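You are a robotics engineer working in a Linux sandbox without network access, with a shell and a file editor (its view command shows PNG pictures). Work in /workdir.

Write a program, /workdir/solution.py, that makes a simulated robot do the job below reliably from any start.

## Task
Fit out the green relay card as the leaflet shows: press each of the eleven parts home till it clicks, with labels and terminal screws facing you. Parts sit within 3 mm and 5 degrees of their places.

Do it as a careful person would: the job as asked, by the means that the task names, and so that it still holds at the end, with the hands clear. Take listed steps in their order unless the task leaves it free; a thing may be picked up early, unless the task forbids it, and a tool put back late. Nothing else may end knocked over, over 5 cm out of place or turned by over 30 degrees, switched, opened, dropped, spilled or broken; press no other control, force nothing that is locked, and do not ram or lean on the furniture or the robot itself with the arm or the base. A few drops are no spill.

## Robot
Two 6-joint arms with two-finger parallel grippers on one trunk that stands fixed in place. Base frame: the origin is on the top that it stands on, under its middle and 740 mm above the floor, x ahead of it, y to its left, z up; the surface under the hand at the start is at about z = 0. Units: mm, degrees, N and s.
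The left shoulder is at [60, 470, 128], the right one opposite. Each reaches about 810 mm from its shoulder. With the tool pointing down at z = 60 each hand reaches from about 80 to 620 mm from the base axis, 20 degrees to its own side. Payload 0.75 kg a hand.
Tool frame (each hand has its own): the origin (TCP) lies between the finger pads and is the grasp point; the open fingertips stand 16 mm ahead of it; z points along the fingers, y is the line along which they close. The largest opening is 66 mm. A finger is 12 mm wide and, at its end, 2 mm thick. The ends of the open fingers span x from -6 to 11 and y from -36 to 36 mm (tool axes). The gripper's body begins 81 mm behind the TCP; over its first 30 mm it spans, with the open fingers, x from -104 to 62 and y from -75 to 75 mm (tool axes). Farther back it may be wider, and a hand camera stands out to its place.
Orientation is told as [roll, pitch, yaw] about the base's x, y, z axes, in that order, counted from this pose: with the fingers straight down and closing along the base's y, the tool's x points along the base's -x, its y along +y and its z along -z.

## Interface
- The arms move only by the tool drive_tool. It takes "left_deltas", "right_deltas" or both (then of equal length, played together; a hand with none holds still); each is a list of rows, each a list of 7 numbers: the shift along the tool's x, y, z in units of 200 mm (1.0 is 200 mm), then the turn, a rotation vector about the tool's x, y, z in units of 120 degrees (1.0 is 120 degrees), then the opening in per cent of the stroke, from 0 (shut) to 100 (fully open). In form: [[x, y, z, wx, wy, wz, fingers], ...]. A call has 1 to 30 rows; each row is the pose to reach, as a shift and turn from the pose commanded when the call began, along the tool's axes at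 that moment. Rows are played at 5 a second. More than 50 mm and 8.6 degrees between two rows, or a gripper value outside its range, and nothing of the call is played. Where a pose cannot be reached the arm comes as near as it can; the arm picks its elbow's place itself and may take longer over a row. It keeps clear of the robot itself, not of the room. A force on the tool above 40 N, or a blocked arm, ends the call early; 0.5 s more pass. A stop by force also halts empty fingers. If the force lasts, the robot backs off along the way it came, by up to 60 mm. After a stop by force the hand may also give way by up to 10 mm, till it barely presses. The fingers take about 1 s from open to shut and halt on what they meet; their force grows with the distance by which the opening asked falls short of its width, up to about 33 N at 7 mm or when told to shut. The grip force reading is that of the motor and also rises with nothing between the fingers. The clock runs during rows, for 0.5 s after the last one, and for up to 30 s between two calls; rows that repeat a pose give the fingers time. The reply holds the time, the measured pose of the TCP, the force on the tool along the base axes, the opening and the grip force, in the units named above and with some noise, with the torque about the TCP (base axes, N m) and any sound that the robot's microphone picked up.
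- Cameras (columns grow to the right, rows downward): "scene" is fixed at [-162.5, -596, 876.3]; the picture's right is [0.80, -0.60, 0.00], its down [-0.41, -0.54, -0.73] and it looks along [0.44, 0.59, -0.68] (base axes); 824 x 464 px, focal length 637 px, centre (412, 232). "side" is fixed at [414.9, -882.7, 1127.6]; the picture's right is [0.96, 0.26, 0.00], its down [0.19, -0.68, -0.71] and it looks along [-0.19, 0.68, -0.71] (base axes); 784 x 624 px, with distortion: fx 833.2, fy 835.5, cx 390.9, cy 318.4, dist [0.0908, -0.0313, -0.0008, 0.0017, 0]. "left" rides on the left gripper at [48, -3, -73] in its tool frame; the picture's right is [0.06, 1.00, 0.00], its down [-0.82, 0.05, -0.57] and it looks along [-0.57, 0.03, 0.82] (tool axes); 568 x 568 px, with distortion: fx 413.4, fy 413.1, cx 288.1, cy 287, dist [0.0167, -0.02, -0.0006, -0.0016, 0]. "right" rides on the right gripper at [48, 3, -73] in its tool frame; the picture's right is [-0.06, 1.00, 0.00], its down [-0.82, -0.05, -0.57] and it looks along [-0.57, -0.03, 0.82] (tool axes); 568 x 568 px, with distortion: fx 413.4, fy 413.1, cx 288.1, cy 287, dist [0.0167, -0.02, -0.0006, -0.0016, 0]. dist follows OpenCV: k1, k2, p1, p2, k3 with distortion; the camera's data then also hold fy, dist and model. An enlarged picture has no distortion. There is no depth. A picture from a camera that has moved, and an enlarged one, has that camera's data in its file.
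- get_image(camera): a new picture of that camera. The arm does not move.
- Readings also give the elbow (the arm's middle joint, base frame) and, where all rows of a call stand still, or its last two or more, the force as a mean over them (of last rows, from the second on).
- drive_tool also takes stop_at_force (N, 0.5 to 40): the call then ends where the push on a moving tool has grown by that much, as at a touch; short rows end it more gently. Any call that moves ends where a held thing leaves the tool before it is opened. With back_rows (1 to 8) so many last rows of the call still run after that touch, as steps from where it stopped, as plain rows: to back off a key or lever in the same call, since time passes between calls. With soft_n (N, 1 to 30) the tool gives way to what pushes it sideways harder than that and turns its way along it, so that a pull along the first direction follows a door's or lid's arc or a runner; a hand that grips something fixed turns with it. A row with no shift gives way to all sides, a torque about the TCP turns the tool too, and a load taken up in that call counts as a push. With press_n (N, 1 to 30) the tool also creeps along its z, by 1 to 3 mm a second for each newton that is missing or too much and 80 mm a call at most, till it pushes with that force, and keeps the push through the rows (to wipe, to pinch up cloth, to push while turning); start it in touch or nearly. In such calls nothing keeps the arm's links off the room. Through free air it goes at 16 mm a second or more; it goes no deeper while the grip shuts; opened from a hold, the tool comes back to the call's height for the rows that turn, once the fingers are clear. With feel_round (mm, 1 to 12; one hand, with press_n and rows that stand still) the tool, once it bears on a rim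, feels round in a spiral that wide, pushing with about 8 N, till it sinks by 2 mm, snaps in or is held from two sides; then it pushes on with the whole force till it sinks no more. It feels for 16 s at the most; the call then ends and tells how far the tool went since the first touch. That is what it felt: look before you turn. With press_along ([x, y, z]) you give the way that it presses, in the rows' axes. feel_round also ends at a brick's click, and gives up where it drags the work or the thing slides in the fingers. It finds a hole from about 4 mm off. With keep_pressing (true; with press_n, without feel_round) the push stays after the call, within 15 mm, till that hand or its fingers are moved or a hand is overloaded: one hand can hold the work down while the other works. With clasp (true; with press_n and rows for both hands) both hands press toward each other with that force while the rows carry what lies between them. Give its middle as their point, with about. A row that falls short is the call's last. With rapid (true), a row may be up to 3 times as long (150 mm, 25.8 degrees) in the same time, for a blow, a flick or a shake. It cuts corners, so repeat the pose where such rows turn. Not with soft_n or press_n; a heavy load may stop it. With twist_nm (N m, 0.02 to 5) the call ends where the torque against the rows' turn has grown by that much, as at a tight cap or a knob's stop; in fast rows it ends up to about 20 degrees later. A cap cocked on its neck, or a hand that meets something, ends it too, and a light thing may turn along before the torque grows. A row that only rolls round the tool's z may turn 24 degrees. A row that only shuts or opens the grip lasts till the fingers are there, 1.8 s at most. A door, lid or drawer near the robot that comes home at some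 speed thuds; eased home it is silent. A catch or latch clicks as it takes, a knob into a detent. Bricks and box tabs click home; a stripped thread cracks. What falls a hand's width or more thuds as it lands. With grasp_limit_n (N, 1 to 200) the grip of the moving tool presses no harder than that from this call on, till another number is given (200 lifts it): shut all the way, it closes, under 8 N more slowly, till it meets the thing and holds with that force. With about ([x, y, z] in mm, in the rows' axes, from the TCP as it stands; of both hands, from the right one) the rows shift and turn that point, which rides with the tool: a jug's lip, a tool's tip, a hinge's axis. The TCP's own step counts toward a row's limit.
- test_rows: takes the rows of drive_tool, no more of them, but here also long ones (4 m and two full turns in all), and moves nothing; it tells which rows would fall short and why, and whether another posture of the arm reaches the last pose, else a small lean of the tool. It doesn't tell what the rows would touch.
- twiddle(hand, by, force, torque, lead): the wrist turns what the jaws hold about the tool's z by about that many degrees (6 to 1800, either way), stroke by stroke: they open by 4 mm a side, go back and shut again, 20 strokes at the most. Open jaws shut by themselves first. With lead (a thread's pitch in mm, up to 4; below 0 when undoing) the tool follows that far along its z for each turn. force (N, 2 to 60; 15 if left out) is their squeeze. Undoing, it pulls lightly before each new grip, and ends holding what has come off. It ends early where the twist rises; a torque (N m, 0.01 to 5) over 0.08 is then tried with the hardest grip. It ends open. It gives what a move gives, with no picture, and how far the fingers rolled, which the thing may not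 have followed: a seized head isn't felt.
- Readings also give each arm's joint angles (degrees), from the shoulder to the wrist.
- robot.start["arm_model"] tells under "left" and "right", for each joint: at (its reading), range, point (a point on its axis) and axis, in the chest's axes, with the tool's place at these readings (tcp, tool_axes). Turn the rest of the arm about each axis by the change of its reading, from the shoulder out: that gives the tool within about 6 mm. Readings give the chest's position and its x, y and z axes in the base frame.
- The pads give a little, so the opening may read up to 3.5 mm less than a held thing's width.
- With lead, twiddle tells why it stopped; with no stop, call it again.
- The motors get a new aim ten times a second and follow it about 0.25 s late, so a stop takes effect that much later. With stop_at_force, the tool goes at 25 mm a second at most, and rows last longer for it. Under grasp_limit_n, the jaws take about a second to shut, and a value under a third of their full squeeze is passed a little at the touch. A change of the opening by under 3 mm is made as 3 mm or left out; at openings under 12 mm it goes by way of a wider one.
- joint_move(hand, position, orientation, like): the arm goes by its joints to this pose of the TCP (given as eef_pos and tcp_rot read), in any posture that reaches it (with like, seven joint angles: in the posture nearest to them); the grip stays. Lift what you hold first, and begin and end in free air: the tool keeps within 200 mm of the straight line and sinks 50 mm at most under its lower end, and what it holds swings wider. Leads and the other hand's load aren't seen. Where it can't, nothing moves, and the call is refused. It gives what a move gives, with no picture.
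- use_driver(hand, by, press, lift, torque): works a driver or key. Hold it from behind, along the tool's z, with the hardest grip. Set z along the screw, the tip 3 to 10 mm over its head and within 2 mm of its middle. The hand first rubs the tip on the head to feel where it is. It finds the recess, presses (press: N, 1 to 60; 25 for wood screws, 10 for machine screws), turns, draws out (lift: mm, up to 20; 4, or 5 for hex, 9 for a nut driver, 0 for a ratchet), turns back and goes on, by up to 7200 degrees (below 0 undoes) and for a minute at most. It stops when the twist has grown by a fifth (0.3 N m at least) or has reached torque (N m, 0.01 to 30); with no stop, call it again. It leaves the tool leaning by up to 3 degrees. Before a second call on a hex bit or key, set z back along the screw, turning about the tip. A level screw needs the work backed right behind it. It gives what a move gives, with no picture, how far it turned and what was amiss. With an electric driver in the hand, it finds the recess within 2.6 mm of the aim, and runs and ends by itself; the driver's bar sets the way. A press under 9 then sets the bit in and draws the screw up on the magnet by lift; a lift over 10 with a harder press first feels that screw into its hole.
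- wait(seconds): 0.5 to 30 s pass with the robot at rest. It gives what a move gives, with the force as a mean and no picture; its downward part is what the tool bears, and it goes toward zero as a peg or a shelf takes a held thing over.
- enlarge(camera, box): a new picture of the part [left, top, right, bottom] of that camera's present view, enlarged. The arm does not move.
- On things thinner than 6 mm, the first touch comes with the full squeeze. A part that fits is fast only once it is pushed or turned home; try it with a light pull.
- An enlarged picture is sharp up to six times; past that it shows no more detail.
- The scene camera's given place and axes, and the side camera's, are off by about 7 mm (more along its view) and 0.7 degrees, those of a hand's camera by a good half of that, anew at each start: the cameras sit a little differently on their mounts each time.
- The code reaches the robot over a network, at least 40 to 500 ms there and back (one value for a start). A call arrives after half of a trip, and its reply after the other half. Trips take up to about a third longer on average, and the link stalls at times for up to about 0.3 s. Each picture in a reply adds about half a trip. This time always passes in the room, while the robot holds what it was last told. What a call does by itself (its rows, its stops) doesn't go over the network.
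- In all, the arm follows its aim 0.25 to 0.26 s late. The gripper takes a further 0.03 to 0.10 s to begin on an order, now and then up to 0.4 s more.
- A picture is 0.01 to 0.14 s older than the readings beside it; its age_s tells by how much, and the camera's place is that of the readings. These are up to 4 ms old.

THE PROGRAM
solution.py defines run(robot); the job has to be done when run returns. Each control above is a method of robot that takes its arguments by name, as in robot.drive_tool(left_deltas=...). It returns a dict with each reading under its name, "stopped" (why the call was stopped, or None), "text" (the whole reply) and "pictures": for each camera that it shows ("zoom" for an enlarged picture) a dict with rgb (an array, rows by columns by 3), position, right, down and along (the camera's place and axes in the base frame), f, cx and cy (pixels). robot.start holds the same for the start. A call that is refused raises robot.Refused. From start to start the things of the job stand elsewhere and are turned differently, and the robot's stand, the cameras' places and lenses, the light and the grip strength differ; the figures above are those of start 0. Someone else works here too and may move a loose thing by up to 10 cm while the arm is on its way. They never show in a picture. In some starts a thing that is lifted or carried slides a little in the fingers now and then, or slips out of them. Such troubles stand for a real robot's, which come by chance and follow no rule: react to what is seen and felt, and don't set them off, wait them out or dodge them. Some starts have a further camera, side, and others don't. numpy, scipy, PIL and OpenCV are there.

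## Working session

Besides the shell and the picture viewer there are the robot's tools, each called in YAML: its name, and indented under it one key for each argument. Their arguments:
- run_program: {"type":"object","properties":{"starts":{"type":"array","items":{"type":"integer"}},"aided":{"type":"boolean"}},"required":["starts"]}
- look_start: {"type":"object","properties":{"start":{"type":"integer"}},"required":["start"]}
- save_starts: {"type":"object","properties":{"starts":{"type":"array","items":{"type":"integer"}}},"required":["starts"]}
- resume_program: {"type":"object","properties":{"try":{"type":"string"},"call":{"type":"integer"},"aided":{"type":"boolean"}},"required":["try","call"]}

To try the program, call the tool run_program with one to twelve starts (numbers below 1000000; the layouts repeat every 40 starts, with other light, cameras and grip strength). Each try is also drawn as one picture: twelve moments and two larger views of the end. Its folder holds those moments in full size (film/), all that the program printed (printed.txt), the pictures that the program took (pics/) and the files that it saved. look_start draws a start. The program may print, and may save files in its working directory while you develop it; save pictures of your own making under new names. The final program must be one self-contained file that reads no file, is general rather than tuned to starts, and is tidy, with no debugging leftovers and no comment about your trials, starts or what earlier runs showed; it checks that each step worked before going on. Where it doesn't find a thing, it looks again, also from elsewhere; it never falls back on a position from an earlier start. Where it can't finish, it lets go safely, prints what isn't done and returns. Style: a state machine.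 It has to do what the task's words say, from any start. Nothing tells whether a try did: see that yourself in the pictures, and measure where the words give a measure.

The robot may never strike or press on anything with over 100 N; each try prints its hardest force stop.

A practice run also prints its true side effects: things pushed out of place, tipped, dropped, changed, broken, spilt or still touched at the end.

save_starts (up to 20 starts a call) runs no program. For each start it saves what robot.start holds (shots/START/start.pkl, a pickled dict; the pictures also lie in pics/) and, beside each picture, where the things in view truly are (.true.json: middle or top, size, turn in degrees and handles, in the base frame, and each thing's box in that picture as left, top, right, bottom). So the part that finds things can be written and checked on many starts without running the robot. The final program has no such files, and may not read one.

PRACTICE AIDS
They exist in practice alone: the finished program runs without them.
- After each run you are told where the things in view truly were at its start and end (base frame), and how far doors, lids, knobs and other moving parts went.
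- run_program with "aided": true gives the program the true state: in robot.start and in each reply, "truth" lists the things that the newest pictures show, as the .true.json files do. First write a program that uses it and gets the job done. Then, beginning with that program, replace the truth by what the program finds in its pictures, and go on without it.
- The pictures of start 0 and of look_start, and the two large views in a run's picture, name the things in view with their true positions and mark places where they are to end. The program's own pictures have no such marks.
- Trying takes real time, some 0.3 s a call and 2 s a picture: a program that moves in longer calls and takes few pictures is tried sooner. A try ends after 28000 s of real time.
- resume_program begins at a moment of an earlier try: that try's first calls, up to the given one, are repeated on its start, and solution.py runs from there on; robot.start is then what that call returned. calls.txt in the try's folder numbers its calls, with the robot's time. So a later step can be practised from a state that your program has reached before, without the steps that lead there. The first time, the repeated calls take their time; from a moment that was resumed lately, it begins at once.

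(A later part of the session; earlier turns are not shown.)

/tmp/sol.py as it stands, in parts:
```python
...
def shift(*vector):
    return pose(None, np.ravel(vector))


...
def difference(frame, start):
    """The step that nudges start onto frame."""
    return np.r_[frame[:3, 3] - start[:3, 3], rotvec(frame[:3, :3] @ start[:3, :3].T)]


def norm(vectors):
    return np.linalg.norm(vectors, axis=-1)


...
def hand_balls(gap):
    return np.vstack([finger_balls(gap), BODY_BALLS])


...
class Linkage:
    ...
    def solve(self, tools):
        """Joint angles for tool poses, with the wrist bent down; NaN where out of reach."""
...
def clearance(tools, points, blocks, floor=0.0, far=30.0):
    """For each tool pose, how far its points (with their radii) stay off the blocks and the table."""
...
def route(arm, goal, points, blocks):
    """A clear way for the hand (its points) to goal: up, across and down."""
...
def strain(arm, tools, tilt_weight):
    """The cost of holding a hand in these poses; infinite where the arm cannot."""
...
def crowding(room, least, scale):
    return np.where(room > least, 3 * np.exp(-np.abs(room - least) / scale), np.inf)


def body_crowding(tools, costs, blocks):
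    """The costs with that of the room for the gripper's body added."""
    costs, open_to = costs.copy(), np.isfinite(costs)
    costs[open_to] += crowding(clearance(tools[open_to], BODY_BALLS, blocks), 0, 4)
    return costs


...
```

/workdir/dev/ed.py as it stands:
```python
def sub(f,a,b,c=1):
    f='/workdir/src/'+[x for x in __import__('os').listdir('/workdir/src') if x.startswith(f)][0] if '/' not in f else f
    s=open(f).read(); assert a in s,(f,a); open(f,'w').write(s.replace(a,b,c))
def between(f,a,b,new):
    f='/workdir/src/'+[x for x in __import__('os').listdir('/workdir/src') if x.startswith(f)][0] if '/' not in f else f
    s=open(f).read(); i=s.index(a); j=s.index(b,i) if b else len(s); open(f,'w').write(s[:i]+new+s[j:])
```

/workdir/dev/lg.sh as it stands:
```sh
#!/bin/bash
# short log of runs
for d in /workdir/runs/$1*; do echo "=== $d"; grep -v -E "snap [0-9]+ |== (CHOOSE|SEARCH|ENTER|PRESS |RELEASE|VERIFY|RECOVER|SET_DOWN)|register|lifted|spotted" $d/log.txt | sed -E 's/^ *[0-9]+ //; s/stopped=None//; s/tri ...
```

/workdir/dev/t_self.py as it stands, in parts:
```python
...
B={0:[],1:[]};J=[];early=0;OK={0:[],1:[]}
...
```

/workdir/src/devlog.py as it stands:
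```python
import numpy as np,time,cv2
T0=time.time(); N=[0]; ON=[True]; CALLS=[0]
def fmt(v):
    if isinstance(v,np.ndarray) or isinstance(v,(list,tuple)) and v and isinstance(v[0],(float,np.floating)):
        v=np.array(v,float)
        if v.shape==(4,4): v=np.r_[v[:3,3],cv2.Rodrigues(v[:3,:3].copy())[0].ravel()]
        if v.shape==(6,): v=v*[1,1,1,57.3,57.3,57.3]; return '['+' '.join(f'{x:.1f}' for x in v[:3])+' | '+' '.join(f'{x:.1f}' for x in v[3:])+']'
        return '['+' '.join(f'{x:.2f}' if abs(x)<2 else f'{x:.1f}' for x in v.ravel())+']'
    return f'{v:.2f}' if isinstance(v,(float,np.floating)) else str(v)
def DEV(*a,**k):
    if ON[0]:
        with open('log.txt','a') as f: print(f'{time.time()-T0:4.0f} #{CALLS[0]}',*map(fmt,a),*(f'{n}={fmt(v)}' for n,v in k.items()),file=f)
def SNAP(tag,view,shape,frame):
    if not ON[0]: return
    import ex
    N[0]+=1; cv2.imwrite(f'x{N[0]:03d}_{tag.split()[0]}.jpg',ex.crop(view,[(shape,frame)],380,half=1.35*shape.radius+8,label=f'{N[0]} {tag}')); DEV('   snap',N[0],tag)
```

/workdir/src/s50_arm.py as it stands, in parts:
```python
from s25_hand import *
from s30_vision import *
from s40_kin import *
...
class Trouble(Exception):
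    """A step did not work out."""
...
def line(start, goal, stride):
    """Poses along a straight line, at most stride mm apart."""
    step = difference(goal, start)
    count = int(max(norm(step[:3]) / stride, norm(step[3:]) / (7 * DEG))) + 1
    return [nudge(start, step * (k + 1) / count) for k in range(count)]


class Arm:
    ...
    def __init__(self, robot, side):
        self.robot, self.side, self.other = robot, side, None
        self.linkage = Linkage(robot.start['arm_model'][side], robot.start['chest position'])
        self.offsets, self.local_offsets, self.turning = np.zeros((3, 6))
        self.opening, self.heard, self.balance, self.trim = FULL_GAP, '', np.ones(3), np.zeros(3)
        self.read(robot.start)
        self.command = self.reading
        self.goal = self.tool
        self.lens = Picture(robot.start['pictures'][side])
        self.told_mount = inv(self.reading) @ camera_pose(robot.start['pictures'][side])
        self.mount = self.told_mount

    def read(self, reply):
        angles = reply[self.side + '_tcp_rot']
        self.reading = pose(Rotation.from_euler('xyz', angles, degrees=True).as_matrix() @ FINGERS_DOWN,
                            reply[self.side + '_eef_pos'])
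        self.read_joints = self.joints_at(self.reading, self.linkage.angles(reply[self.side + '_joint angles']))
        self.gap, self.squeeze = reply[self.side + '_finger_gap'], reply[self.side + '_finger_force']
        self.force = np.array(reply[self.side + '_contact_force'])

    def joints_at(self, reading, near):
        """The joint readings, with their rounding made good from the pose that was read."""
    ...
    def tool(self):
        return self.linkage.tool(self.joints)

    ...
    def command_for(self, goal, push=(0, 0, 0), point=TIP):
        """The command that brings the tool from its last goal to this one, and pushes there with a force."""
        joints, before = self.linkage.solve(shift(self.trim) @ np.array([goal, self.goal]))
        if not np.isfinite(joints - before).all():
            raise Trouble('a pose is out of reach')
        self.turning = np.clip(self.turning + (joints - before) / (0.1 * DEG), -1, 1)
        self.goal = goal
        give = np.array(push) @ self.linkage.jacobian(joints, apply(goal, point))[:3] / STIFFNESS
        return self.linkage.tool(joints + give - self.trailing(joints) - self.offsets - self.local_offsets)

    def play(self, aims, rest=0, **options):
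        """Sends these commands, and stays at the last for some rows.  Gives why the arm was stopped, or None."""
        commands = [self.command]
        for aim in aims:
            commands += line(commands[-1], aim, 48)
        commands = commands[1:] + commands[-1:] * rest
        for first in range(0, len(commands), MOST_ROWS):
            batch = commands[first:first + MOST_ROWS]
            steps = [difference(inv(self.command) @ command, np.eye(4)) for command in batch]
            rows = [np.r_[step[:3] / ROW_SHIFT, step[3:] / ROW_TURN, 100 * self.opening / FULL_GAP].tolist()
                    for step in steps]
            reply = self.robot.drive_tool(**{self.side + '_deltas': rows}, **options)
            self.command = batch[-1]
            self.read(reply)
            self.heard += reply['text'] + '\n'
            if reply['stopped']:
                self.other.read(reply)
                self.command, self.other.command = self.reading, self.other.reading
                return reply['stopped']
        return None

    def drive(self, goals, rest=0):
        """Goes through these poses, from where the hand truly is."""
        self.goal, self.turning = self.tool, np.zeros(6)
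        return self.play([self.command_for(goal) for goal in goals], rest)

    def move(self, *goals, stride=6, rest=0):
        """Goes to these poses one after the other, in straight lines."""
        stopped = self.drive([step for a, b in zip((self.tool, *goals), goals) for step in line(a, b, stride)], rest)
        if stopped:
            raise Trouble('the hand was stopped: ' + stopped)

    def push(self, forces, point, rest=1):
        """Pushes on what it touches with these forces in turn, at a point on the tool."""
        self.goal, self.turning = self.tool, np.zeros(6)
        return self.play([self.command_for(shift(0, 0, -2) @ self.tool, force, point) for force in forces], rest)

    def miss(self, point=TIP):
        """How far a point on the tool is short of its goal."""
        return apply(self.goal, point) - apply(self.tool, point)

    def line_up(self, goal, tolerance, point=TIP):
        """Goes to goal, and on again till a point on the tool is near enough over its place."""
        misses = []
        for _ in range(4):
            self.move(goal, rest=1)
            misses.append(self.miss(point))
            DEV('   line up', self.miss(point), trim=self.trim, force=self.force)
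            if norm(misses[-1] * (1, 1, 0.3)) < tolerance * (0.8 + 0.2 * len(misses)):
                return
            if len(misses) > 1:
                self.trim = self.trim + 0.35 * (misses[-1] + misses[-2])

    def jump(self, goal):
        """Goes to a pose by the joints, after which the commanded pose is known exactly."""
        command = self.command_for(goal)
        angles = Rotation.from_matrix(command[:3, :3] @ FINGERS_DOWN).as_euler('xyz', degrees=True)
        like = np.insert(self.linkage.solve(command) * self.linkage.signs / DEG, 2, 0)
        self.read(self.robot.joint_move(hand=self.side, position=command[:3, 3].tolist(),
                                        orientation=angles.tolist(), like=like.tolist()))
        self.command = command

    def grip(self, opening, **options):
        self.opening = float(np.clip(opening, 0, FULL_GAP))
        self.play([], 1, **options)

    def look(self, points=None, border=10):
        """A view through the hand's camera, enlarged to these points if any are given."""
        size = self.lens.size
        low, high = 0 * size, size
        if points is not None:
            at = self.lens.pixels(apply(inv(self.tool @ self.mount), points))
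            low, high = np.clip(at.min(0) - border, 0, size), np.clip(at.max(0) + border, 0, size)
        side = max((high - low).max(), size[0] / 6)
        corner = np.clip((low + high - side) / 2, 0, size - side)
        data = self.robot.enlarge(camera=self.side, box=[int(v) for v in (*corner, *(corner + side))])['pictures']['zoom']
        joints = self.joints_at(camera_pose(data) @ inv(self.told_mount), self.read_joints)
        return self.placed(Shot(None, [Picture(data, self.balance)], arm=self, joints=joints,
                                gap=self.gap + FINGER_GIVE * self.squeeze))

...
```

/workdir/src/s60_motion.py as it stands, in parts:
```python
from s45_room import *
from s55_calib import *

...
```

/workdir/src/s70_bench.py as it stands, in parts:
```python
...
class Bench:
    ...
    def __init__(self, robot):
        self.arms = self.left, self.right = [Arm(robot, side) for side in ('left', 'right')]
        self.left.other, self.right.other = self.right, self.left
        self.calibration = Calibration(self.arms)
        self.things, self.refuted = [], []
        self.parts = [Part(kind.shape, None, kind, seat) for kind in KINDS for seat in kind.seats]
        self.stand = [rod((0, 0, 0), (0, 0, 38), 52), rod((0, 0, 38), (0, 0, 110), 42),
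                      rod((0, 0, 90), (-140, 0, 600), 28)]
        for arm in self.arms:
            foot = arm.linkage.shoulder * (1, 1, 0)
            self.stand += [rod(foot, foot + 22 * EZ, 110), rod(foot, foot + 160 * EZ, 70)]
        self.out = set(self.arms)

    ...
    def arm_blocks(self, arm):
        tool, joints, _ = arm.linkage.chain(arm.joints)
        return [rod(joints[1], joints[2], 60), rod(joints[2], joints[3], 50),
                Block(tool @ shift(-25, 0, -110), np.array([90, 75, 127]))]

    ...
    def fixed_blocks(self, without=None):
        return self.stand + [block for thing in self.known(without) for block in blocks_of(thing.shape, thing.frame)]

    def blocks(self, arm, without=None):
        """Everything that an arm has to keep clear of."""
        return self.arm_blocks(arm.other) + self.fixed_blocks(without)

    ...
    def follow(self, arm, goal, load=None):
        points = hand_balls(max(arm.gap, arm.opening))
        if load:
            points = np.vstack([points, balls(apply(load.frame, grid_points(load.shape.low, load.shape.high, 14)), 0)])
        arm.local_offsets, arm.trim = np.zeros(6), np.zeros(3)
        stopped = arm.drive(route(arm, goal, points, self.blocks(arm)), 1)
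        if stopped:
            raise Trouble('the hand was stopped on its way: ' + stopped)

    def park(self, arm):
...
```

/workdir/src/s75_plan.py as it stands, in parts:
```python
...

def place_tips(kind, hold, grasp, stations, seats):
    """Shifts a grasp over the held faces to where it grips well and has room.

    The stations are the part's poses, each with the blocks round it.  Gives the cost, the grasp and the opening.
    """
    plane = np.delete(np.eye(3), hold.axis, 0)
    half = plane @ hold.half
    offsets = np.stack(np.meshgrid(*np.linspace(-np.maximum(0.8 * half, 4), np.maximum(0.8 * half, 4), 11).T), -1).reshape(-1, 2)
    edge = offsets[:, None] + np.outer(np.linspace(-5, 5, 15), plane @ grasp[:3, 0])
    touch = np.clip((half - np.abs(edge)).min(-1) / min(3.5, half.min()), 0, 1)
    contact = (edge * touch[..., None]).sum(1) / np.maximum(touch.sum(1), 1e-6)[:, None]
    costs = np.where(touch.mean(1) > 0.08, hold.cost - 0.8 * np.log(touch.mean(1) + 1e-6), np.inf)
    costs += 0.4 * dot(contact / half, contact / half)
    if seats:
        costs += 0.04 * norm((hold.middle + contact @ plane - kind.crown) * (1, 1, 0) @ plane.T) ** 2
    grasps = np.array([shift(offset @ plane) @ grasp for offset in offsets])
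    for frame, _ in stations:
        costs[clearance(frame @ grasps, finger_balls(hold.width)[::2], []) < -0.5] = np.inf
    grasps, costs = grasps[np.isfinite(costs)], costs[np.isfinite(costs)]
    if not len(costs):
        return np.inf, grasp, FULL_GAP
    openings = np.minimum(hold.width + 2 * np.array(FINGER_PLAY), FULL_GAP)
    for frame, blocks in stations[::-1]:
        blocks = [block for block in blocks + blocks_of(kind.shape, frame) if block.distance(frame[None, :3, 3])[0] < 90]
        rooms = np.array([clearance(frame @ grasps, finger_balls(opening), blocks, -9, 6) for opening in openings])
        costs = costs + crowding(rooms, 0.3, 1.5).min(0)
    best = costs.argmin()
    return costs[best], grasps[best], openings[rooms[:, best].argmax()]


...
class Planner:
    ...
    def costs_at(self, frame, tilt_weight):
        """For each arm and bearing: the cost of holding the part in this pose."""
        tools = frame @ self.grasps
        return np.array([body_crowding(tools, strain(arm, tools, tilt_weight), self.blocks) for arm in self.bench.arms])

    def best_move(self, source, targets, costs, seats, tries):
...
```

```bash
cd /workdir; ls runs; bash dev/lg.sh 026_start0 130 | head -150
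```

```text
003_start0
004_start0
005_start0
006_start0
007_start0
008_start0
009_start0
010_start0
011_start0
012_start0
013_start0
013_start1
013_start34
014_start0
014_start34
015_start1
015_start13
015_start16
015_start19
015_start22
015_start26
015_start30
015_start37
015_start39
015_start8
016_start0
017_start0
018_start0
018_start1
018_start2
018_start3
019_start0
020_start0
021_start0
022_start0
023_start0
024_start0
025_start0
025_start2
025_start3
025_start4
026_start0
026_start2
026_start3
026_start4
027_start3
028_start4
=== /workdir/runs/026_start0
#0 == SURVEY None
#35 == INSPECT processor module
#38 inspect processor module [0.78 0.49 0.48 0.46] [370.8 266.3 -0.2 | 0.1 -0.3 10.9] moved=[1.24 0.02]
#38 == PICK processor module
#38 move left 0.47 True [-10.0 -3.5 33.3 | 127.3 127.3 0.0] 38.00 [245.2 12.7 16.0 | 0.0 0.0 -89.8]
#40 pregrasp 0.88 [-1.3 0.7 0.8 | 0.0 0.1 -0.2]
#41    line up [-0.65 -0.16 -0.17] force=[0.30 -0.30 1.80]
#42 down [-0.19 -0.64 -0.14] to_table=False force=[0.30 0.00 1.60]
#43 shut 22.80 32.60 [0.15 -0.96 0.86] width=24.00
#44 == CARRY processor module
#46 in hand 0.89 4 first=0.89 slip=[-0.1 0.2 -1.1 | -0.4 -0.0 -0.2] gap=22.80
#47    line up [-0.70 -0.82 -0.36] force=[-2.2 2.9 1.00]
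#48    line up [-0.84 -0.63 -0.35] force=[-0.50 1.80 -0.40]
#49 enter [-0.8 0.6 6.1 | 0.1 -0.3 0.2] force=[0.10 -0.10 2.9]
#50 rocked [-0.3 0.5 1.0 | 0.3 -0.2 0.1] force=[1.00 -1.90 6.8] gap=22.80
#51   SOUND heard: snap
#51    press 15.00 [0.06 -0.02 -1.41] force=[1.40 -3.2 22.1] gap=22.80 
#51 pressed True [-0.3 0.6 -0.4 | 0.4 -0.3 0.1]
#55 seat 0.87 [-0.0 -0.2 -0.2 | 0.0 -0.1 -0.1]
#55 == INSPECT red fuse
#57 inspect red fuse [0.85 0.62 0.57 0.53] [121.3 -8.1 0.0 | -110.4 30.3 109.4] moved=[3.5 0.05]
#57 == PICK red fuse
#57 move left 4.28 False [-16.4 0.0 7.2 | 115.7 0.0 137.9] 32.60 [82.2 159.0 1.8 | -118.7 11.5 124.0]
#59 pregrasp 0.88 [1.7 0.4 0.5 | 0.2 0.2 0.3]
#60    line up [0.60 0.07 0.30] force=[0.50 -0.30 1.10]
#61 down [0.35 0.45 -1.77] to_table=True force=[0.30 -0.30 11.1]
#62 shut 17.80 33.60 [0.05 0.23 -1.74] width=18.60
#65 in hand 0.90 4 first=0.90 slip=[-0.4 0.1 -0.4 | -0.0 0.4 -0.2] gap=17.80
#66 set down [-0.54 -0.88 -0.98] force=[0.30 -0.20 1.10]
#69 == INSPECT red fuse
#71 inspect red fuse [0.86 0.59 0.55 0.50] [80.6 159.1 3.5 | -120.5 11.5 122.3] moved=[2.7 0.03]
#71 == PICK red fuse
#71 move left 3.58 True [-13.3 0.0 23.9 | 169.2 0.0 61.6] 32.60 [244.8 142.7 21.3 | 0.0 0.0 -89.8]
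#73 pregrasp 0.95 [2.5 1.8 -2.0 | -0.2 -0.8 -0.3]
#74    line up [-0.43 0.53 0.80] force=[-0.10 -0.90 1.70]
#75 down [-0.80 -0.04 -4.7] to_table=True force=[-1.50 8.5 21.3]
#76 shut 17.90 33.00 [-0.51 0.56 -4.7] width=18.60
#77 == CARRY red fuse
#80 in hand 0.56 29 first=0.56 slip=[-0.1 0.0 -0.0 | 0.0 0.3 0.0] gap=17.80
#81    line up [0.67 -1.75 -0.06] force=[-0.40 1.80 0.40]
#82    line up [0.80 -0.30 0.11] force=[-1.00 0.90 0.50]
#83 enter [0.5 0.7 6.8 | 0.1 -0.4 -0.3] force=[-3.1 5.8 9.5]
#84 rocked [1.0 0.4 4.8 | 0.2 -0.5 -0.3] force=[-0.20 -1.30 7.1] gap=17.80
#85 rocked [1.1 0.4 3.8 | 0.3 -0.7 -0.2] force=[-0.40 1.90 9.3] gap=17.80
#85 == BACK_OUT red fuse
#87 in hand 0.69 29 first=0.69 slip=[-0.8 0.1 -0.5 | 0.1 -3.1 -0.2] gap=17.80
#88    line up [-0.23 0.11 0.46] force=[-0.10 -0.50 0.80]
#89 enter [0.7 0.5 6.0 | 0.4 -0.5 -0.2] force=[-2.9 6.4 11.8]
#90 rocked [0.5 0.5 3.7 | 0.6 -0.5 -0.2] force=[-2.0 1.90 10.1] gap=17.80
#91   SOUND heard: snap
#91 rocked [0.3 0.4 0.2 | 0.3 -0.2 0.3] force=[3.8 -6.2 2.6] gap=17.80
#91 pressed True [0.3 0.4 0.2 | 0.3 -0.2 0.3]
#95 seat 0.73 [-0.1 0.2 0.1 | 0.9 1.5 -0.0]
#95 == INSPECT beige fuse
#98 inspect beige fuse [0.86 0.58 0.52 0.44] [152.8 -154.5 -0.3 | 51.5 78.5 -51.9] moved=[4.2 0.06]
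#98 == PICK beige fuse
#98 move right 4.03 False [-16.5 0.0 15.3 | 0.0 90.0 0.0] 32.60 [403.5 -263.6 1.8 | -103.4 34.6 108.1]
#100 pregrasp 0.91 [3.4 -1.3 1.5 | 0.7 0.6 -0.2]
#101    line up [-0.05 -0.57 0.82] force=[0.60 1.10 1.40]
#102 down [-0.49 -1.61 -1.59] to_table=True force=[-1.00 -1.10 13.1]
#103 shut 17.90 33.20 [-2.0 -2.2 -1.54] width=18.60
#107 in hand 0.89 4 first=0.89 slip=[1.5 -0.2 0.5 | 0.1 -1.9 -0.1] gap=17.80
#108 set down [-0.65 0.19 0.61] force=[1.70 0.70 1.40]
#111 == INSPECT beige fuse
#113 inspect beige fuse [0.81 0.75 0.67 0.44] [403.3 -266.2 0.4 | -105.9 35.8 106.4] moved=[3.2 0.04]
#115 inspect beige fuse [0.81 0.61 0.54 0.43] [404.7 -267.3 0.7 | -99.2 32.8 109.2] moved=[2.3 0.11]
#115 == PICK beige fuse
#115 move right 3.32 True [-13.9 0.0 25.0 | 171.7 0.0 54.1] 32.60 [244.9 116.7 21.3 | 0.0 -0.0 90.2]
#118 pregrasp 0.92 [1.3 3.7 1.6 | -3.4 -3.0 0.8]
#119    line up [0.22 -0.14 0.12] force=[-2.7 -2.7 0.90]
#120 down [0.36 -1.81 -2.7] to_table=True force=[-3.3 -0.70 8.9]
#121 shut 17.90 32.90 [0.66 -0.52 -2.7] width=18.60
#122 == CARRY beige fuse
#124 in hand 0.64 29 first=0.62 slip=[1.0 0.1 -1.5 | 0.0 -1.4 -0.0] gap=17.80
#125    line up [0.36 -0.86 -0.60] force=[-0.10 2.3 0.10]
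#126    line up [0.37 -0.01 -0.29] force=[2.7 2.9 -1.20]
#127 enter [0.7 0.7 7.6 | 0.2 -0.5 0.2] force=[-1.80 -5.6 10.4]
#128 rocked [-0.9 0.9 5.2 | 0.5 -0.3 -0.3] force=[-0.30 1.80 7.5] gap=17.80
#129 rocked [-1.0 1.0 4.9 | 0.7 -0.4 -0.3] force=[-0.30 -2.3 9.4] gap=17.80
#129 == BACK_OUT beige fuse
#131 in hand 0.51 29 first=0.51 slip=[-0.0 0.0 0.0 | 0.1 0.1 -0.2] gap=17.80
#132    line up [0.39 0.79 0.79] force=[-3.8 -9.0 2.7]
#133    line up [-0.29 -0.11 0.27] force=[-1.20 -1.20 -1.50]
#134 enter [1.2 0.9 7.4 | -0.2 -0.6 0.1] force=[-0.90 -3.4 9.6]
#135 rocked [0.8 1.2 6.9 | -0.1 -0.9 -0.0] force=[1.20 1.40 9.0] gap=17.80
#135 == BACK_OUT beige fuse
#137 in hand 0.48 29 first=0.48 slip=[0.1 -0.0 0.0 | -0.0 0.1 -0.1] gap=17.80
#138    line up [-0.21 1.36 0.96] force=[-2.0 -3.8 0.90]
#139    line up [0.64 0.87 0.86] force=[-1.10 -4.0 -0.30]
#140    line up [0.67 0.32 -0.42] trim=[0.15 0.78 0.63] force=[-2.1 -2.9 0.20]
#141 enter [2.4 0.7 8.3 | -0.1 -0.1 0.0] force=[-2.5 -4.4 6.0]
#142 rocked [2.5 1.1 6.0 | 0.2 -0.2 0.0] force=[1.00 2.8 8.2] gap=17.80
#142 == BACK_OUT beige fuse
#144 in hand 0.63 29 first=0.63 slip=[-0.6 0.0 -0.4 | -0.0 -2.4 0.0] gap=17.80
#145    line up [0.55 -1.20 -2.4] trim=[0.15 0.78 0.63] force=[1.60 4.8 -0.90]
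#146    line up [0.63 1.09 1.26] trim=[0.15 0.78 0.63] force=[-1.10 -2.1 1.10]
#147    line up [0.84 0.24 -0.01] trim=[0.57 0.74 0.25] force=[-2.2 -4.2 0.00]
#148 enter [1.0 0.8 6.3 | -0.0 -0.2 0.5] force=[-1.20 -0.90 4.8]
#149 rocked [1.4 0.8 4.6 | 0.1 -0.3 0.3] force=[-0.80 -0.40 8.7] gap=17.80
#150 rocked [1.8 0.8 4.1 | 0.3 -0.5 0.1] force=[0.20 2.8 7.7] gap=17.80
#150 == BACK_OUT beige fuse
#152 in hand 0.64 29 first=0.64 slip=[-0.0 -0.0 -0.0 | -0.0 -0.6 0.0] gap=17.80
#153    line up [-0.41 -1.41 -1.77] trim=[0.57 0.74 0.25] force=[0.10 0.30 1.10]
#154    line up [0.06 0.02 -0.69] trim=[0.57 0.74 0.25] force=[-0.60 0.70 -0.60]
#155 enter [1.5 0.5 6.9 | 0.1 -0.3 0.1] force=[-1.20 -5.0 6.9]
#156 rocked [1.6 0.7 5.1 | 0.5 -0.3 -0.0] force=[-0.50 -2.0 7.2] gap=17.80
#157 rocked [1.3 0.6 4.2 | 0.8 -0.3 -0.0] force=[-0.70 -1.20 9.9] gap=17.80
#157 == BACK_OUT beige fuse
#158 TROUBLE it does not go into its socket
#160 set down [0.07 -0.60 -4.1] force=[0.20 -0.80 5.0]
#163 == INSPECT beige fuse
#165 inspect beige fuse [0.89 0.66 0.63 0.44] [70.3 201.4 2.2 | -80.4 59.5 82.0] moved=[13.2 1.56]
#165 == PICK beige fuse
#165 move left 4.05 False [-16.5 0.0 8.3 | 127.3 0.0 127.3] 32.60 [82.1 156.4 1.8 | -98.9 40.0 103.3]
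#168 pregrasp 0.90 [1.7 -2.4 -0.5 | -0.3 -0.4 0.3]
#169    line up [0.95 0.24 -0.75] force=[0.10 -0.90 2.0]
#170 down [0.84 1.05 -0.43] to_table=False force=[0.40 -0.70 1.90]
#171 shut 17.80 33.50 [1.32 -0.26 0.31] width=18.60
#174 in hand 0.91 4 first=0.91 slip=[-1.3 0.2 -0.9 | 0.1 -0.9 -0.6] gap=17.80
#175 set down [0.24 0.46 -0.53] force=[-0.90 -0.20 5.7]
#178 == INSPECT beige fuse
#180 inspect beige fuse [0.87 0.62 0.55 0.46] [78.9 154.4 3.9 | -100.8 40.7 102.2] moved=[3.8 0.03]
#180 == PICK beige fuse
#180 move left 3.60 True [-12.5 0.0 24.7 | 169.2 0.0 61.6] 32.60 [244.9 116.7 21.3 | 0.0 0.0 -89.8]
#182 pregrasp 0.94 [2.2 1.9 -2.2 | -0.5 -0.5 -0.6]
#183    line up [1.45 0.05 -0.47] force=[-0.80 0.70 1.90]
#184    line up [1.03 -0.02 -0.32] force=[-0.20 -0.50 1.60]
#185 down [1.64 -0.04 -5.1] to_table=True force=[-3.8 12.6 23.5]
#186 shut 17.90 7.20 [0.52 0.01 -5.4] width=18.60
#187 == CARRY beige fuse
#190 in hand 0.55 29 first=0.55 slip=[0.0 0.0 -0.0 | 0.2 -0.6 -0.4] gap=17.70
#191    line up [-0.12 1.47 -2.5] force=[0.50 -0.30 1.90]
#192    line up [-0.80 0.84 -1.89] force=[-2.3 0.90 1.50]
#193    line up [1.07 0.39 -0.35] trim=[-0.32 0.81 -1.52] force=[-0.50 -0.80 1.00]
#194 enter [2.0 0.5 7.1 | 0.1 -1.0 -0.1] force=[-3.4 5.8 7.7]
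#195 rocked [2.4 0.6 6.2 | -0.1 -1.8 0.3] force=[0.20 -1.20 7.8] gap=17.70
#195 == BACK_OUT beige fuse
#197 in hand 0.82 29 first=0.72 slip=[-0.7 -0.2 -4.8 | 0.1 -8.3 0.1] gap=17.70
#199 in hand 0.89 4 first=0.86 slip=[-0.5 -0.5 -0.2 | -0.5 -1.6 -0.6] gap=17.70
#200    line up [-0.40 0.12 -0.52] trim=[-0.32 0.81 -1.52] force=[1.10 -1.40 2.7]
#201 enter [3.2 2.2 9.9 | -0.1 -1.7 0.7] force=[-1.80 4.1 12.2]
#202 rocked [3.6 2.8 10.0 | -0.3 -2.3 0.8] force=[-0.80 2.6 8.4] gap=17.70
#202 == BACK_OUT beige fuse
#204 in hand 0.87 4 first=0.86 slip=[0.5 0.2 0.8 | -0.5 2.7 -0.2] gap=17.70
#206 in hand 0.84 4 first=0.84 slip=[-0.2 0.1 -0.1 | -0.5 -0.9 -0.3] gap=17.70
#207    line up [-0.75 0.57 -1.74] trim=[-0.32 0.81 -1.52] force=[1.30 1.60 2.5]
#208    line up [-0.70 0.32 -1.48] trim=[-0.32 0.81 -1.52] force=[1.20 -0.60 0.50]
#209 enter [0.2 1.0 9.0 | -0.0 -1.2 0.2] force=[-1.10 4.9 10.4]
#210 rocked [0.3 0.7 7.5 | -0.4 -1.9 0.7] force=[0.50 -2.4 6.2] gap=17.70
```

```bash
cd /workdir; cat dev/t_self.py | head -50; ls runs/027_start3; grep -m6 -i "short" runs/027_start3/printed.txt runs/027_start3/log.txt | cut -c1-420; sed -n 1,60p dev/ex.py
```

```text
import sys; sys.path.insert(0,'/workdir/dev')
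from live import *
from scipy.optimize import least_squares
D,L=pickle.load(open('/workdir/dev/self.pkl','rb'))
B={0:[],1:[]};J=[];early=0;OK={0:[],1:[]}
for w,P,t in D:
    m=re.search(r'\(row (\d+): (.*?); short by ([\d.]+) mm',t)
    if not m: OK[w[1]>0].append(P[-1]); continue
    i=int(m[1])-3
    if i<1: early+=1; continue
    T=P[i].copy(); T[:3,3]+=unit(P[i-1][:3,3]-P[i][:3,3])*min(float(m[3]),12)
    if 'body' in m[2]: B[w[1]>0].append(T)
    else: J.append((m[2][:8],L.solve(T)/DEG))
if __name__=='__main__':
  print(early,len(B[0]),len(B[1]))
  for k in sorted(set(j for j,_ in J)):
    q=np.array([q for j,q in J if j==k]); print(k,len(q),np.percentile(q,[0,50,100],axis=0).T.round(0).tolist())
  stand=[rod((0,0,0),(0,0,38),52),rod((0,0,38),(0,0,110),42),rod((0,0,90),(-140,0,600),28)]
  base=[rod((60,470,0),(60,470,22),110),rod((60,470,0),(60,470,160),70)]
  for k,bl in((0,stand),(1,base)):
    T=np.array(B[k]); c=clearance(T,hand_balls(66),bl,-999,150); print(k,np.percentile(c,[0,5,25,50,75,95,100]))
    for lo,hi in((15,40),(40,60),(60,120),(120,220)):
        s=(T[:,2,3]>lo)&(T[:,2,3]<hi); r=norm(T[s,:2,3]-((60,470) if k else (0,0)))
        if s.any(): print('  z',lo,s.sum(),np.percentile(c[s],[0,25,50,75,100]),np.percentile(r,[0,25,50,75,100]))
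calls.txt
film
film.png
log.txt
pics
printed.txt
solution.py
runs/027_start3/log.txt:  57 #0 -150  left hand would fall short: row 9, 10, 11, 12, 13 (row 9: the arm would meet the robot's body; short by 11.0 mm and 0.0 degrees; no clear posture reaches the last pose from here)
runs/027_start3/log.txt:  58 #0 -100  left hand would fall short: row 8, 9, 10, 11, 12, 13 (row 8: the arm would meet the robot's body; short by 10.0 mm and 0.0 degrees; no clear posture reaches the last pose from here)
runs/027_start3/log.txt:  58 #0 -50  left hand would fall short: row 8, 9, 10, 11, 12, 13 (row 8: the arm would meet the robot's body; short by 4.0 mm and 0.0 degrees; no clear posture reaches the last pose from here)
runs/027_start3/log.txt:  58 #0 0 ['stopped', 'text', 'left hand would fall short', 'truth', 'pictures'] left hand would fall short: row 11, 12, 13 (row 11: the arm would meet the robot's body; short by 5.0 mm and 0.0 degrees; no clear posture reaches the last pose from here)
runs/027_start3/log.txt:  59 #0 50  left hand would fall short: row 7, 8, 9, 10, 11, 12, 13 (row 7: the arm would meet the robot's body; short by 4.0 mm and 0.0 degrees; no clear posture reaches the last pose from here)
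runs/027_start3/log.txt:  59 #0 100  left hand would fall short: row 7, 8, 9, 10, 11, 12, 13 (row 7: the arm would meet the robot's body; short by 5.0 mm and 0.0 degrees; no clear posture reaches the last pose from here)
import sys; sys.path[:0]=['/workdir/src','/workdir/dev']
from s80_handle import *
import devlog
import pickle,time,ba
np.set_printoptions(precision=2,suppress=True,linewidth=200)
U=np.array([1,1,1,1/DEG,1/DEG,1/DEG])
def aimat(arm,P,dist,yaw,pitch=0,roll=0,ray=(-.45,0,.89)):
    R=tool_axes(yaw*DEG,pitch*DEG)@rot(EX*roll*DEG); return pose(R,np.array(P,float)-R@(arm.mount[:3,3]+np.array(ray)*dist))
def calibrate(robot):
    a=Arm(robot,'left'); cal=Calibration([a]); C=pose(rot(-EZ*np.pi/2),(252,70,0))
    for k,(d,y,p,r) in enumerate(((300,-80,0,0),(230,-170,10,0),(200,10,15,0),(170,-60,20,10),(230,-70,-15,-10))):
        a.jump(aimat(a,(250,80,16),d,y,p,r)); a.drive([],1); s=a.look()
        if k==0: cal.find_mount(a,s); a.placed(s)
        f=fit_shape([s],CARD,C if cal.card is None else cal.card,[20,16,12,8,4,2,1,1],2,belief(30,.1))
        if f.quality<.65: f=fit_shape([s],CARD,f.frame,[12,8,6,4,2,1,1],2,belief(30,.1))
        if f.quality<.65: print('bad',f.quality); continue
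        cal.add(s,f); print('cal',round(f.quality,2),a.offsets/DEG,difference(a.mount,a.told_mount)*U,cal.card[:3,3])
    print(np.array(cal.misses)*U)
    return a,cal
N=[0]
def snap(s,items,tag):
    N[0]+=1; cv2.imwrite(f'x{N[0]:03d}_{tag}.png',ba.draw(s,items,reach=.7))
def settle(a,goal,tol=.6,n=6,off=np.eye(4),gain=.8,ztol=1.2):
    for i in range(n):
        e=difference(goal@off,a.tool@off); print('  settle',e*U,a.force)
        if norm(e[:2])<tol and abs(e[2])<ztol: return True
        a.trim=a.trim+e*([gain]*3+[.3]*3); a.move(goal)
def locate(a,shape,xy,bases,yaw=-60,pitch=15):
    P=np.r_[xy,10]; a.jump(aimat(a,P,210,yaw,pitch)); a.drive([],1)
    s=a.look(P+grid_points((-40,-40,-10),(40,40,40),100)); best=[]
    w=Window(s,s.pictures[0],P+[0,0,8],70,.7)
    for B in bases:
        for y in range(0,360,8):
            F=turn(EZ*y*DEG)@B; c=apply(F,shape.corners); F=shift(np.r_[xy,0]-np.r_[apply(F,shape.middle)[:2],c[:,2].min()])@F
            best.append(w.match(shape,F,16))
    best.sort(key=lambda b:-b[0])
    f=max((fit_shape([s],shape,F,[3,2,1.5,1,.7],1,belief((5,5,.7),(.03,.03,.2))) for _,F in best[:4]),key=lambda f:f.quality)
    print('located',best[0][0],f.quality,f.frame[:3,3]); snap(s,[(shape,f.frame)],'loc'); return f.frame
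def inhand(a,shape,G,tag,cal=None):
    s=a.look(apply(a.tool@G,shape.corners),40)
    f=fit_shape([s],shape,s.tool@G,[3,2,1.5,1,.7,.5],.7,belief(3,.1)); G2=inv(s.tool)@f.frame
    print(tag,'q',round(f.quality,2),'slip',difference(G2,G)*U,'sd',np.sqrt(np.diag(np.linalg.inv(f.information)))*U,'gap',a.gap,a.squeeze)
    if cal: print('   in card',difference(inv(cal.card)@f.frame,np.eye(4))*U)
    snap(s,[(shape,f.frame)],tag); return G2
def keep(name,**k):
    a=k['a']; r=a.robot; a.robot=None; pickle.dump(k,open('/workdir/dev/'+name+'.pkl','wb')); a.robot=r
def back(robot,name):
    k=pickle.load(open('/workdir/dev/'+name+'.pkl','rb')); k['a'].robot=robot; k['a'].read(robot.start); return k
def sound(a):
    t=[l for l in a.heard.split('\n') if not l.startswith(('left_','right_','time_s','chest','left joints allow','right joints allow')) and l]; a.heard=''; return t
def loadshot(a,f,gap):
    import json
    d=json.load(open(f.replace('.png','.json'))); d['rgb']=cv2.imread(f)[:,:,::-1].copy()
    return a.placed(Shot(None,[Picture(d)],arm=a,joints=a.linkage.solve(camera_pose(d)@inv(a.told_mount)),gap=gap))
def survey(start):
    import glob
    import s70_bench; s70_bench.Thing=Thing
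    b,shots=pickle.load(open(sorted(glob.glob(f'/workdir/runs/*_start{start}/survey.pkl'))[-1],'rb'))
    for s in shots:
        s.arm.placed(s)
```

```bash
cd /workdir; cat > dev/t_self2.py <<'E'
from t_self import *
T=np.array(B[1]); O=np.array(OK[1]); print(len(T),len(O))
def room(T,pts,r=118,h=84,r2=70):
    p=pts@np.swapaxes(T[:,:3,:3],1,2)+T[:,None,:3,3]; d=norm(p[...,:2]-(60,470))
    return np.minimum(np.maximum(d-r,p[...,2]-h),np.maximum(d-r2,p[...,2]-300)).min(1)
full=hand_balls(66)[:,:3]
small=np.array([(x,y,z) for z,a,b,w in ((16.5,-1.5,8.5,35),(-10,-11,14,46),(-36,-20,19,58),(-58,-28,28,60),(-95,-18,18,75)) for x in (a,b) for y in (-w,w)]+[(-115,y,z) for y in(-22,22) for z in(-145,-94)]+[(-63,0,-100),(64,0,-73)])
for n,p in (('full',full),('small',small)):
    print(n,len(p),np.percentile(room(T,p),[0,5,25,50,75,95,100]),np.percentile(room(O,p),[0,5,25,50]))
# by which part
p=full@np.swapaxes(T[:,:3,:3],1,2)+T[:,None,:3,3]; d=norm(p[...,:2]-(60,470)); m=np.minimum(np.maximum(d-118,p[...,2]-84),np.maximum(d-70,p[...,2]-300))
k=m.argmin(1); r=m.min(1)
for lo,hi in ((0,20),(-30,0),(-60,-30),(-100,-60),(-300,-100)):
    s=(full[k,2]>=lo)&(full[k,2]<hi); 
    if s.any(): print(lo,s.sum(),np.percentile(r[s],[0,25,50,75,95,100]))
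E
cd dev; python t_self2.py; grep -n "test_rows" -B12 -A6 ../runs/027_start3/solution.py | head -60
```

```text
250 41
full 358 [-64.99 -49.15 -11.9   -5.17  -1.75   0.66   2.3 ] [-68.17 -65.9  -59.29 -47.41]
small 26 [-65.33 -44.33 -10.22  -2.99   0.24   4.34   9.48] [-67.05 -63.02 -53.23 -44.04]
0 51 [-22.66  -9.46  -4.78  -1.58   0.57   1.46]
-30 46 [-42.44  -6.49  -2.91  -1.16   0.63   1.68]
-60 87 [-64.99 -10.23  -4.1   -0.8    1.27   2.3 ]
-100 38 [-62.23 -32.57 -10.19  -3.05  -1.16   0.9 ]
-300 28 [-64.4  -42.44 -17.33  -8.6   -3.91  -2.83]
8-    o=robot.wait(seconds=.5); t0=o['time_s']; a.jump(home_pose(a)); o=robot.wait(seconds=.5); DEV('jump takes',o['time_s']-t0)
9-    # rounding test
10-    for w in (0.0004,0.00004):
11-        r0=a.reading
12-        for i in range(25): o=robot.drive_tool(left_deltas=[[w,0,0,0,0,w,100]])
13-        o=robot.drive_tool(left_deltas=[[.03,0,0,0,0,.03,100],[0,0,0,0,0,0,100]]); a.read(o); r1=a.reading
14-        o=robot.drive_tool(left_deltas=[[-.03,0,0,0,0,-.03,100],[0,0,0,0,0,0,100]]); a.read(o)
15-        DEV('round',w,25*w*120,(difference(inv(a.command)@r1,np.eye(4))+difference(inv(a.command)@a.reading,np.eye(4)))*5)
16-        a.jump(home_pose(a))
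17-    a.jump(pose(tool_axes(-60*DEG),(180,262,150)))
18-    for yaw in range(-150,151,50):
19-        P=[pose(tool_axes((yaw-60)*DEG),(60+r*.5,470-r*.866,40)) for r in range(230,100,-10)]
20:        o=robot.test_rows(left_deltas=rows(a,P)); DEV(yaw,list(o.keys()) if yaw==0 else '',o['text'][:1500] if yaw in(0,100) else o['text'][:300])
```

```bash
cd /workdir/dev; cat > /tmp/e1.py <<'E'
from ed import *
# --- arm
sub('s50','from s25_hand import *\n','from s45_room import *\n')
sub('s50',"self.opening, self.heard, self.balance, self.trim = FULL_GAP, '', np.ones(3), np.zeros(3)",
"""self.opening, self.heard, self.balance = FULL_GAP, '', np.ones(3)
        self.foot = self.linkage.shoulder * (1, 1, 0)
        self.barred = [rod(self.foot, self.foot + 84 * EZ, 118), rod(self.foot, self.foot + 300 * EZ, 70)]""")
sub('s50',"self.linkage.solve(shift(self.trim) @ np.array([goal, self.goal]))","self.linkage.solve(np.array([goal, self.goal]))")
between('s50','    def play(self','    def drive(self','''    def leeway(self, tools, gap):
        """How far the hand, as the robot reads it, stays out of the zone round its own foot."""
        readings = [self.linkage.tool(joints - self.offsets) for joints in self.linkage.solve(tools)]
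        return clearance(readings, hand_balls(gap), self.barred, -np.inf)

    def rows(self, commands):
        steps = [difference(inv(self.command) @ command, np.eye(4)) for command in commands]
        return {self.side + '_deltas': [[*step[:3] / ROW_SHIFT, *step[3:] / ROW_TURN, 100 * self.opening / FULL_GAP]
                                        for step in steps]}

    def may_go(self, goal):
        """Whether the robot lets the hand go straight to a pose near by."""
        aim = self.command @ inv(self.tool) @ goal
        return 'fall short' not in self.robot.test_rows(**self.rows(line(self.command, aim, 10)))['text']

    def play(self, aims, rest=0):
        """Sends these commands, and stays at the last for some rows.  Gives why the arm was stopped, or None."""
        commands = [self.command]
        for aim in aims:
            commands += line(commands[-1], aim, 48)
        commands = commands[1:] + commands[-1:] * rest
        for first in range(0, len(commands), MOST_ROWS):
            batch = commands[first:first + MOST_ROWS]
            reply = self.robot.drive_tool(**self.rows(batch))
            self.command = batch[-1]
            self.read(reply)
            if reply['stopped'] or 'out of reach' in reply['text']:
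                self.other.read(reply)
                for arm in (self, self.other):
                    arm.command = arm.reading
                    arm.jump(arm.tool)
                return reply['stopped'] or 'out of reach'
        return None

''')
sub('s50',"        self.force = np.array(reply[self.side + '_contact_force'])\n","        self.force = np.array(reply[self.side + '_contact_force'])\n        self.heard += ''.join(row for row in reply['text'].splitlines() if row.startswith('heard'))\n")
between('s50','    def push(self','    def miss(self','''    def push(self, forces, point):
        """Pushes on what it touches with these forces in turn, at a point on the tool, turned as at its last goal."""
        goal = shift(-self.miss(point) - 2 * EZ) @ self.goal
        self.goal, self.turning = self.tool, np.zeros(6)
        return self.play([self.command_for(goal, force, point) for force in forces], 1)

''')
between('s50','    def line_up(self','    def look(self','''    def line_up(self, goal, tolerance, point=TIP):
        """Goes to goal, and on again till a point on the tool is near enough over its place."""
        for allowance in (1, 1.2, 1.4, 1.6):
            self.move(goal, rest=1)
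            DEV('   line up', self.miss(point), force=self.force)
            if norm(self.miss(point) * (1, 1, 0.3)) < tolerance * allowance:
                return
            if norm(self.miss(point)) > 6:
                raise Trouble('the hand is held off its place')

    def jump(self, goal):
        """Goes to a pose by the joints, after which the commanded pose is known exactly.  Gives whether it could."""
        command = self.command_for(goal)
        angles = Rotation.from_matrix(command[:3, :3] @ FINGERS_DOWN).as_euler('xyz', degrees=True)
        like = np.insert(self.linkage.solve(command) * self.linkage.signs / DEG, 2, 0)
        try:
            self.read(self.robot.joint_move(hand=self.side, position=command[:3, 3].tolist(),
                                            orientation=angles.tolist(), like=like.tolist()))
        except self.robot.Refused as refusal:
            DEV('JUMP REFUSED', refusal)
            return False
        self.command = command
        return True

    def grip(self, opening):
        self.opening = min(opening, FULL_GAP)
        self.play([], 1)

''')
# --- bench
sub('s70',"""            foot = arm.linkage.shoulder * (1, 1, 0)
            self.stand += [rod(foot, foot + 22 * EZ, 110), rod(foot, foot + 160 * EZ, 70)]
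""","""            self.stand += [rod(arm.foot, arm.foot + 22 * EZ, 110), rod(arm.foot, arm.foot + 160 * EZ, 70)]
""")
sub('s70',"return self.arm_blocks(arm.other) + self.fixed_blocks(without)","return arm.barred + self.arm_blocks(arm.other) + self.fixed_blocks(without)")
sub('s70',"arm.local_offsets, arm.trim = np.zeros(6), np.zeros(3)","arm.local_offsets = np.zeros(6)")
sub('s70',"""        stopped = arm.drive(route(arm, goal, points, self.blocks(arm)), 1)
        if stopped:
            raise Trouble('the hand was stopped on its way: ' + stopped)
""","""        stopped = arm.drive(route(arm, goal, points, self.blocks(arm)))
        if stopped:
            raise Trouble('the hand was stopped on its way: ' + stopped)
        arm.jump(goal)
""")
# --- planner
sub('s75','''def place_tips(kind''','''def foot_crowding(arm, tools, costs, gap, least):
    """The costs with that of coming near the arm's own foot added."""
    costs, near = costs.copy(), np.isfinite(costs) & (norm(tools[:, :3, 3] - arm.foot) < 280)
    costs[near] += crowding(arm.leeway(tools[near], gap), least, 6)
    return costs


def place_tips(kind''')
sub('s75','''        return np.array([body_crowding(tools, strain(arm, tools, tilt_weight), self.blocks) for arm in self.bench.arms])
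''','''        return np.array([foot_crowding(arm, tools, body_crowding(tools, strain(arm, tools, tilt_weight), self.blocks), 30, 0)
                         for arm in self.bench.arms])
''')
E
python /tmp/e1.py; sed -n 60,200p ex.py
```

```text
        s.arm.placed(s)
        if not hasattr(s.arm,'balance'): s.arm.balance=colour_balance(s,b.card)
        s.pictures[0].set_balance(s.arm.balance)
    return b,shots
def truth(start):
    import glob,json
    T={}
    for f in glob.glob(f'/workdir/shots/{start%40}/pics/*.true.json'):
        for t in json.load(open(f))['things']: T[t['name'],tuple(t['centre'])]=t
    return list(T.values())
def crop(view,items,size=230,half=None,reach=.8,label=''):
    pic=view.pictures[0]; shape,F=items[0]; c=apply(inv(view.camera)@F,shape.middle); r=pic.f*(half or 1.5*shape.radius)/c[2]; at=pic.pixels(c); sc=size/2/r
    im=cv2.warpAffine(pic.rgb[:,:,::-1],np.array([[sc,0,size/2-sc*at[0]],[0,sc,size/2-sc*at[1]]]),(size,size),flags=cv2.INTER_CUBIC)
    for shape,frame in items:
        o=view.outline(shape,frame,shape.radius/12 if shape.radius<50 else 2)
        if not len(o.points): continue
        uv=(pic.pixels(apply(inv(view.camera)@frame,o.points))-at)*sc+size/2
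        pl,m,g=find_edges(view,frame,o,reach); e=dot(pl,apply(frame,o.points)-view.camera[:3,3]); ok=(m>.2)&(np.abs(e)<np.hypot(.3,.7*g))
        for q,good in zip(uv,ok): cv2.circle(im,(int(q[0]*16),int(q[1]*16)),12,(0,255,255) if good else (255,0,255),-1,cv2.LINE_AA,4)
    cv2.putText(im,label,(2,12),0,.42,(0,0,0),3); cv2.putText(im,label,(2,12),0,.42,(255,255,255),1)
    return im
KIND={k.name:k for k in KINDS}

def rebuilt(start):
    """Bench after the survey, with things and parts."""
    import os
    b,shots=survey(start); f=f'/workdir/dev/cache/b{start}.pkl'
    for a in b.arms: a.turning=np.zeros(6)
    b.parts=[Part(k.shape,None,k,s) for k in KINDS for s in k.seats]; b.refuted=[]
    b.stand+=[rod((60,y,0),(60,y,22),110) for y in(470,-470)]
    S=[LEAFLET,WALL,HOLDER,TRAY]
    if not os.path.exists(f):
        b.things=find_leaflets(shots,b.card)+[t for t in(find_box(shots,HOLDER,'black'),find_box(shots,TRAY,'red')) if t]
        spot_parts(b,shots,.45)
        pickle.dump(([(S.index(t.shape),t.frame) for t in b.things],[p.frame for p in b.parts]),open(f,'wb'))
    T,P=pickle.load(open(f,'rb')); b.things=[Thing(S[i],F) for i,F in T]
    for p,F in zip(b.parts,P): p.frame=F
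    return b
class Counted:
    def __init__(s,r,n=0): s.r=r; s.start=r.start; s.Refused=r.Refused; devlog.CALLS[0]=n
    def __getattr__(s,k):
        f=getattr(s.r,k)
        def g(**a):
            devlog.CALLS[0]+=1; o=f(**a)
            for l in o['text'].split('\n'):
                if l.startswith('heard'): DEV('  SOUND',l)
            return o
        return g
def attach(robot,b,n=0):
    r=Counted(robot,n)
    for a in b.arms:
        a.robot=r; a.read(robot.start); a.other=b.arms[a is b.arms[0]]
        if not hasattr(a,'trim'): a.trim=np.zeros(3)
    return b

FIXED=[CARD,HOLDER,TRAY,LEAFLET,WALL]+KINDS+[k.shape for k in KINDS]+[h for k in KINDS for h in k.holds]
class Pk(pickle.Pickler):
    def persistent_id(s,o):
        if isinstance(o,Counted): return -1
        if isinstance(o,(Shape,Kind,Hold)):
            for i,f in enumerate(FIXED):
                if f is o: return i
class Un(pickle.Unpickler):
    def persistent_load(s,i): return None if i<0 else FIXED[i]
def checkpoint(o):
    n=devlog.CALLS[0]; Pk(open(f'ck{n}.pkl','wb')).dump(o); return n
def restore(run,n): return Un(open(f'/workdir/runs/{run}/ck{n}.pkl','rb')).load()Traceback (most recent call last):
  File "/tmp/e1.py", line 1, in <module>
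    from ed import *
ModuleNotFoundError: No module named 'ed'
```

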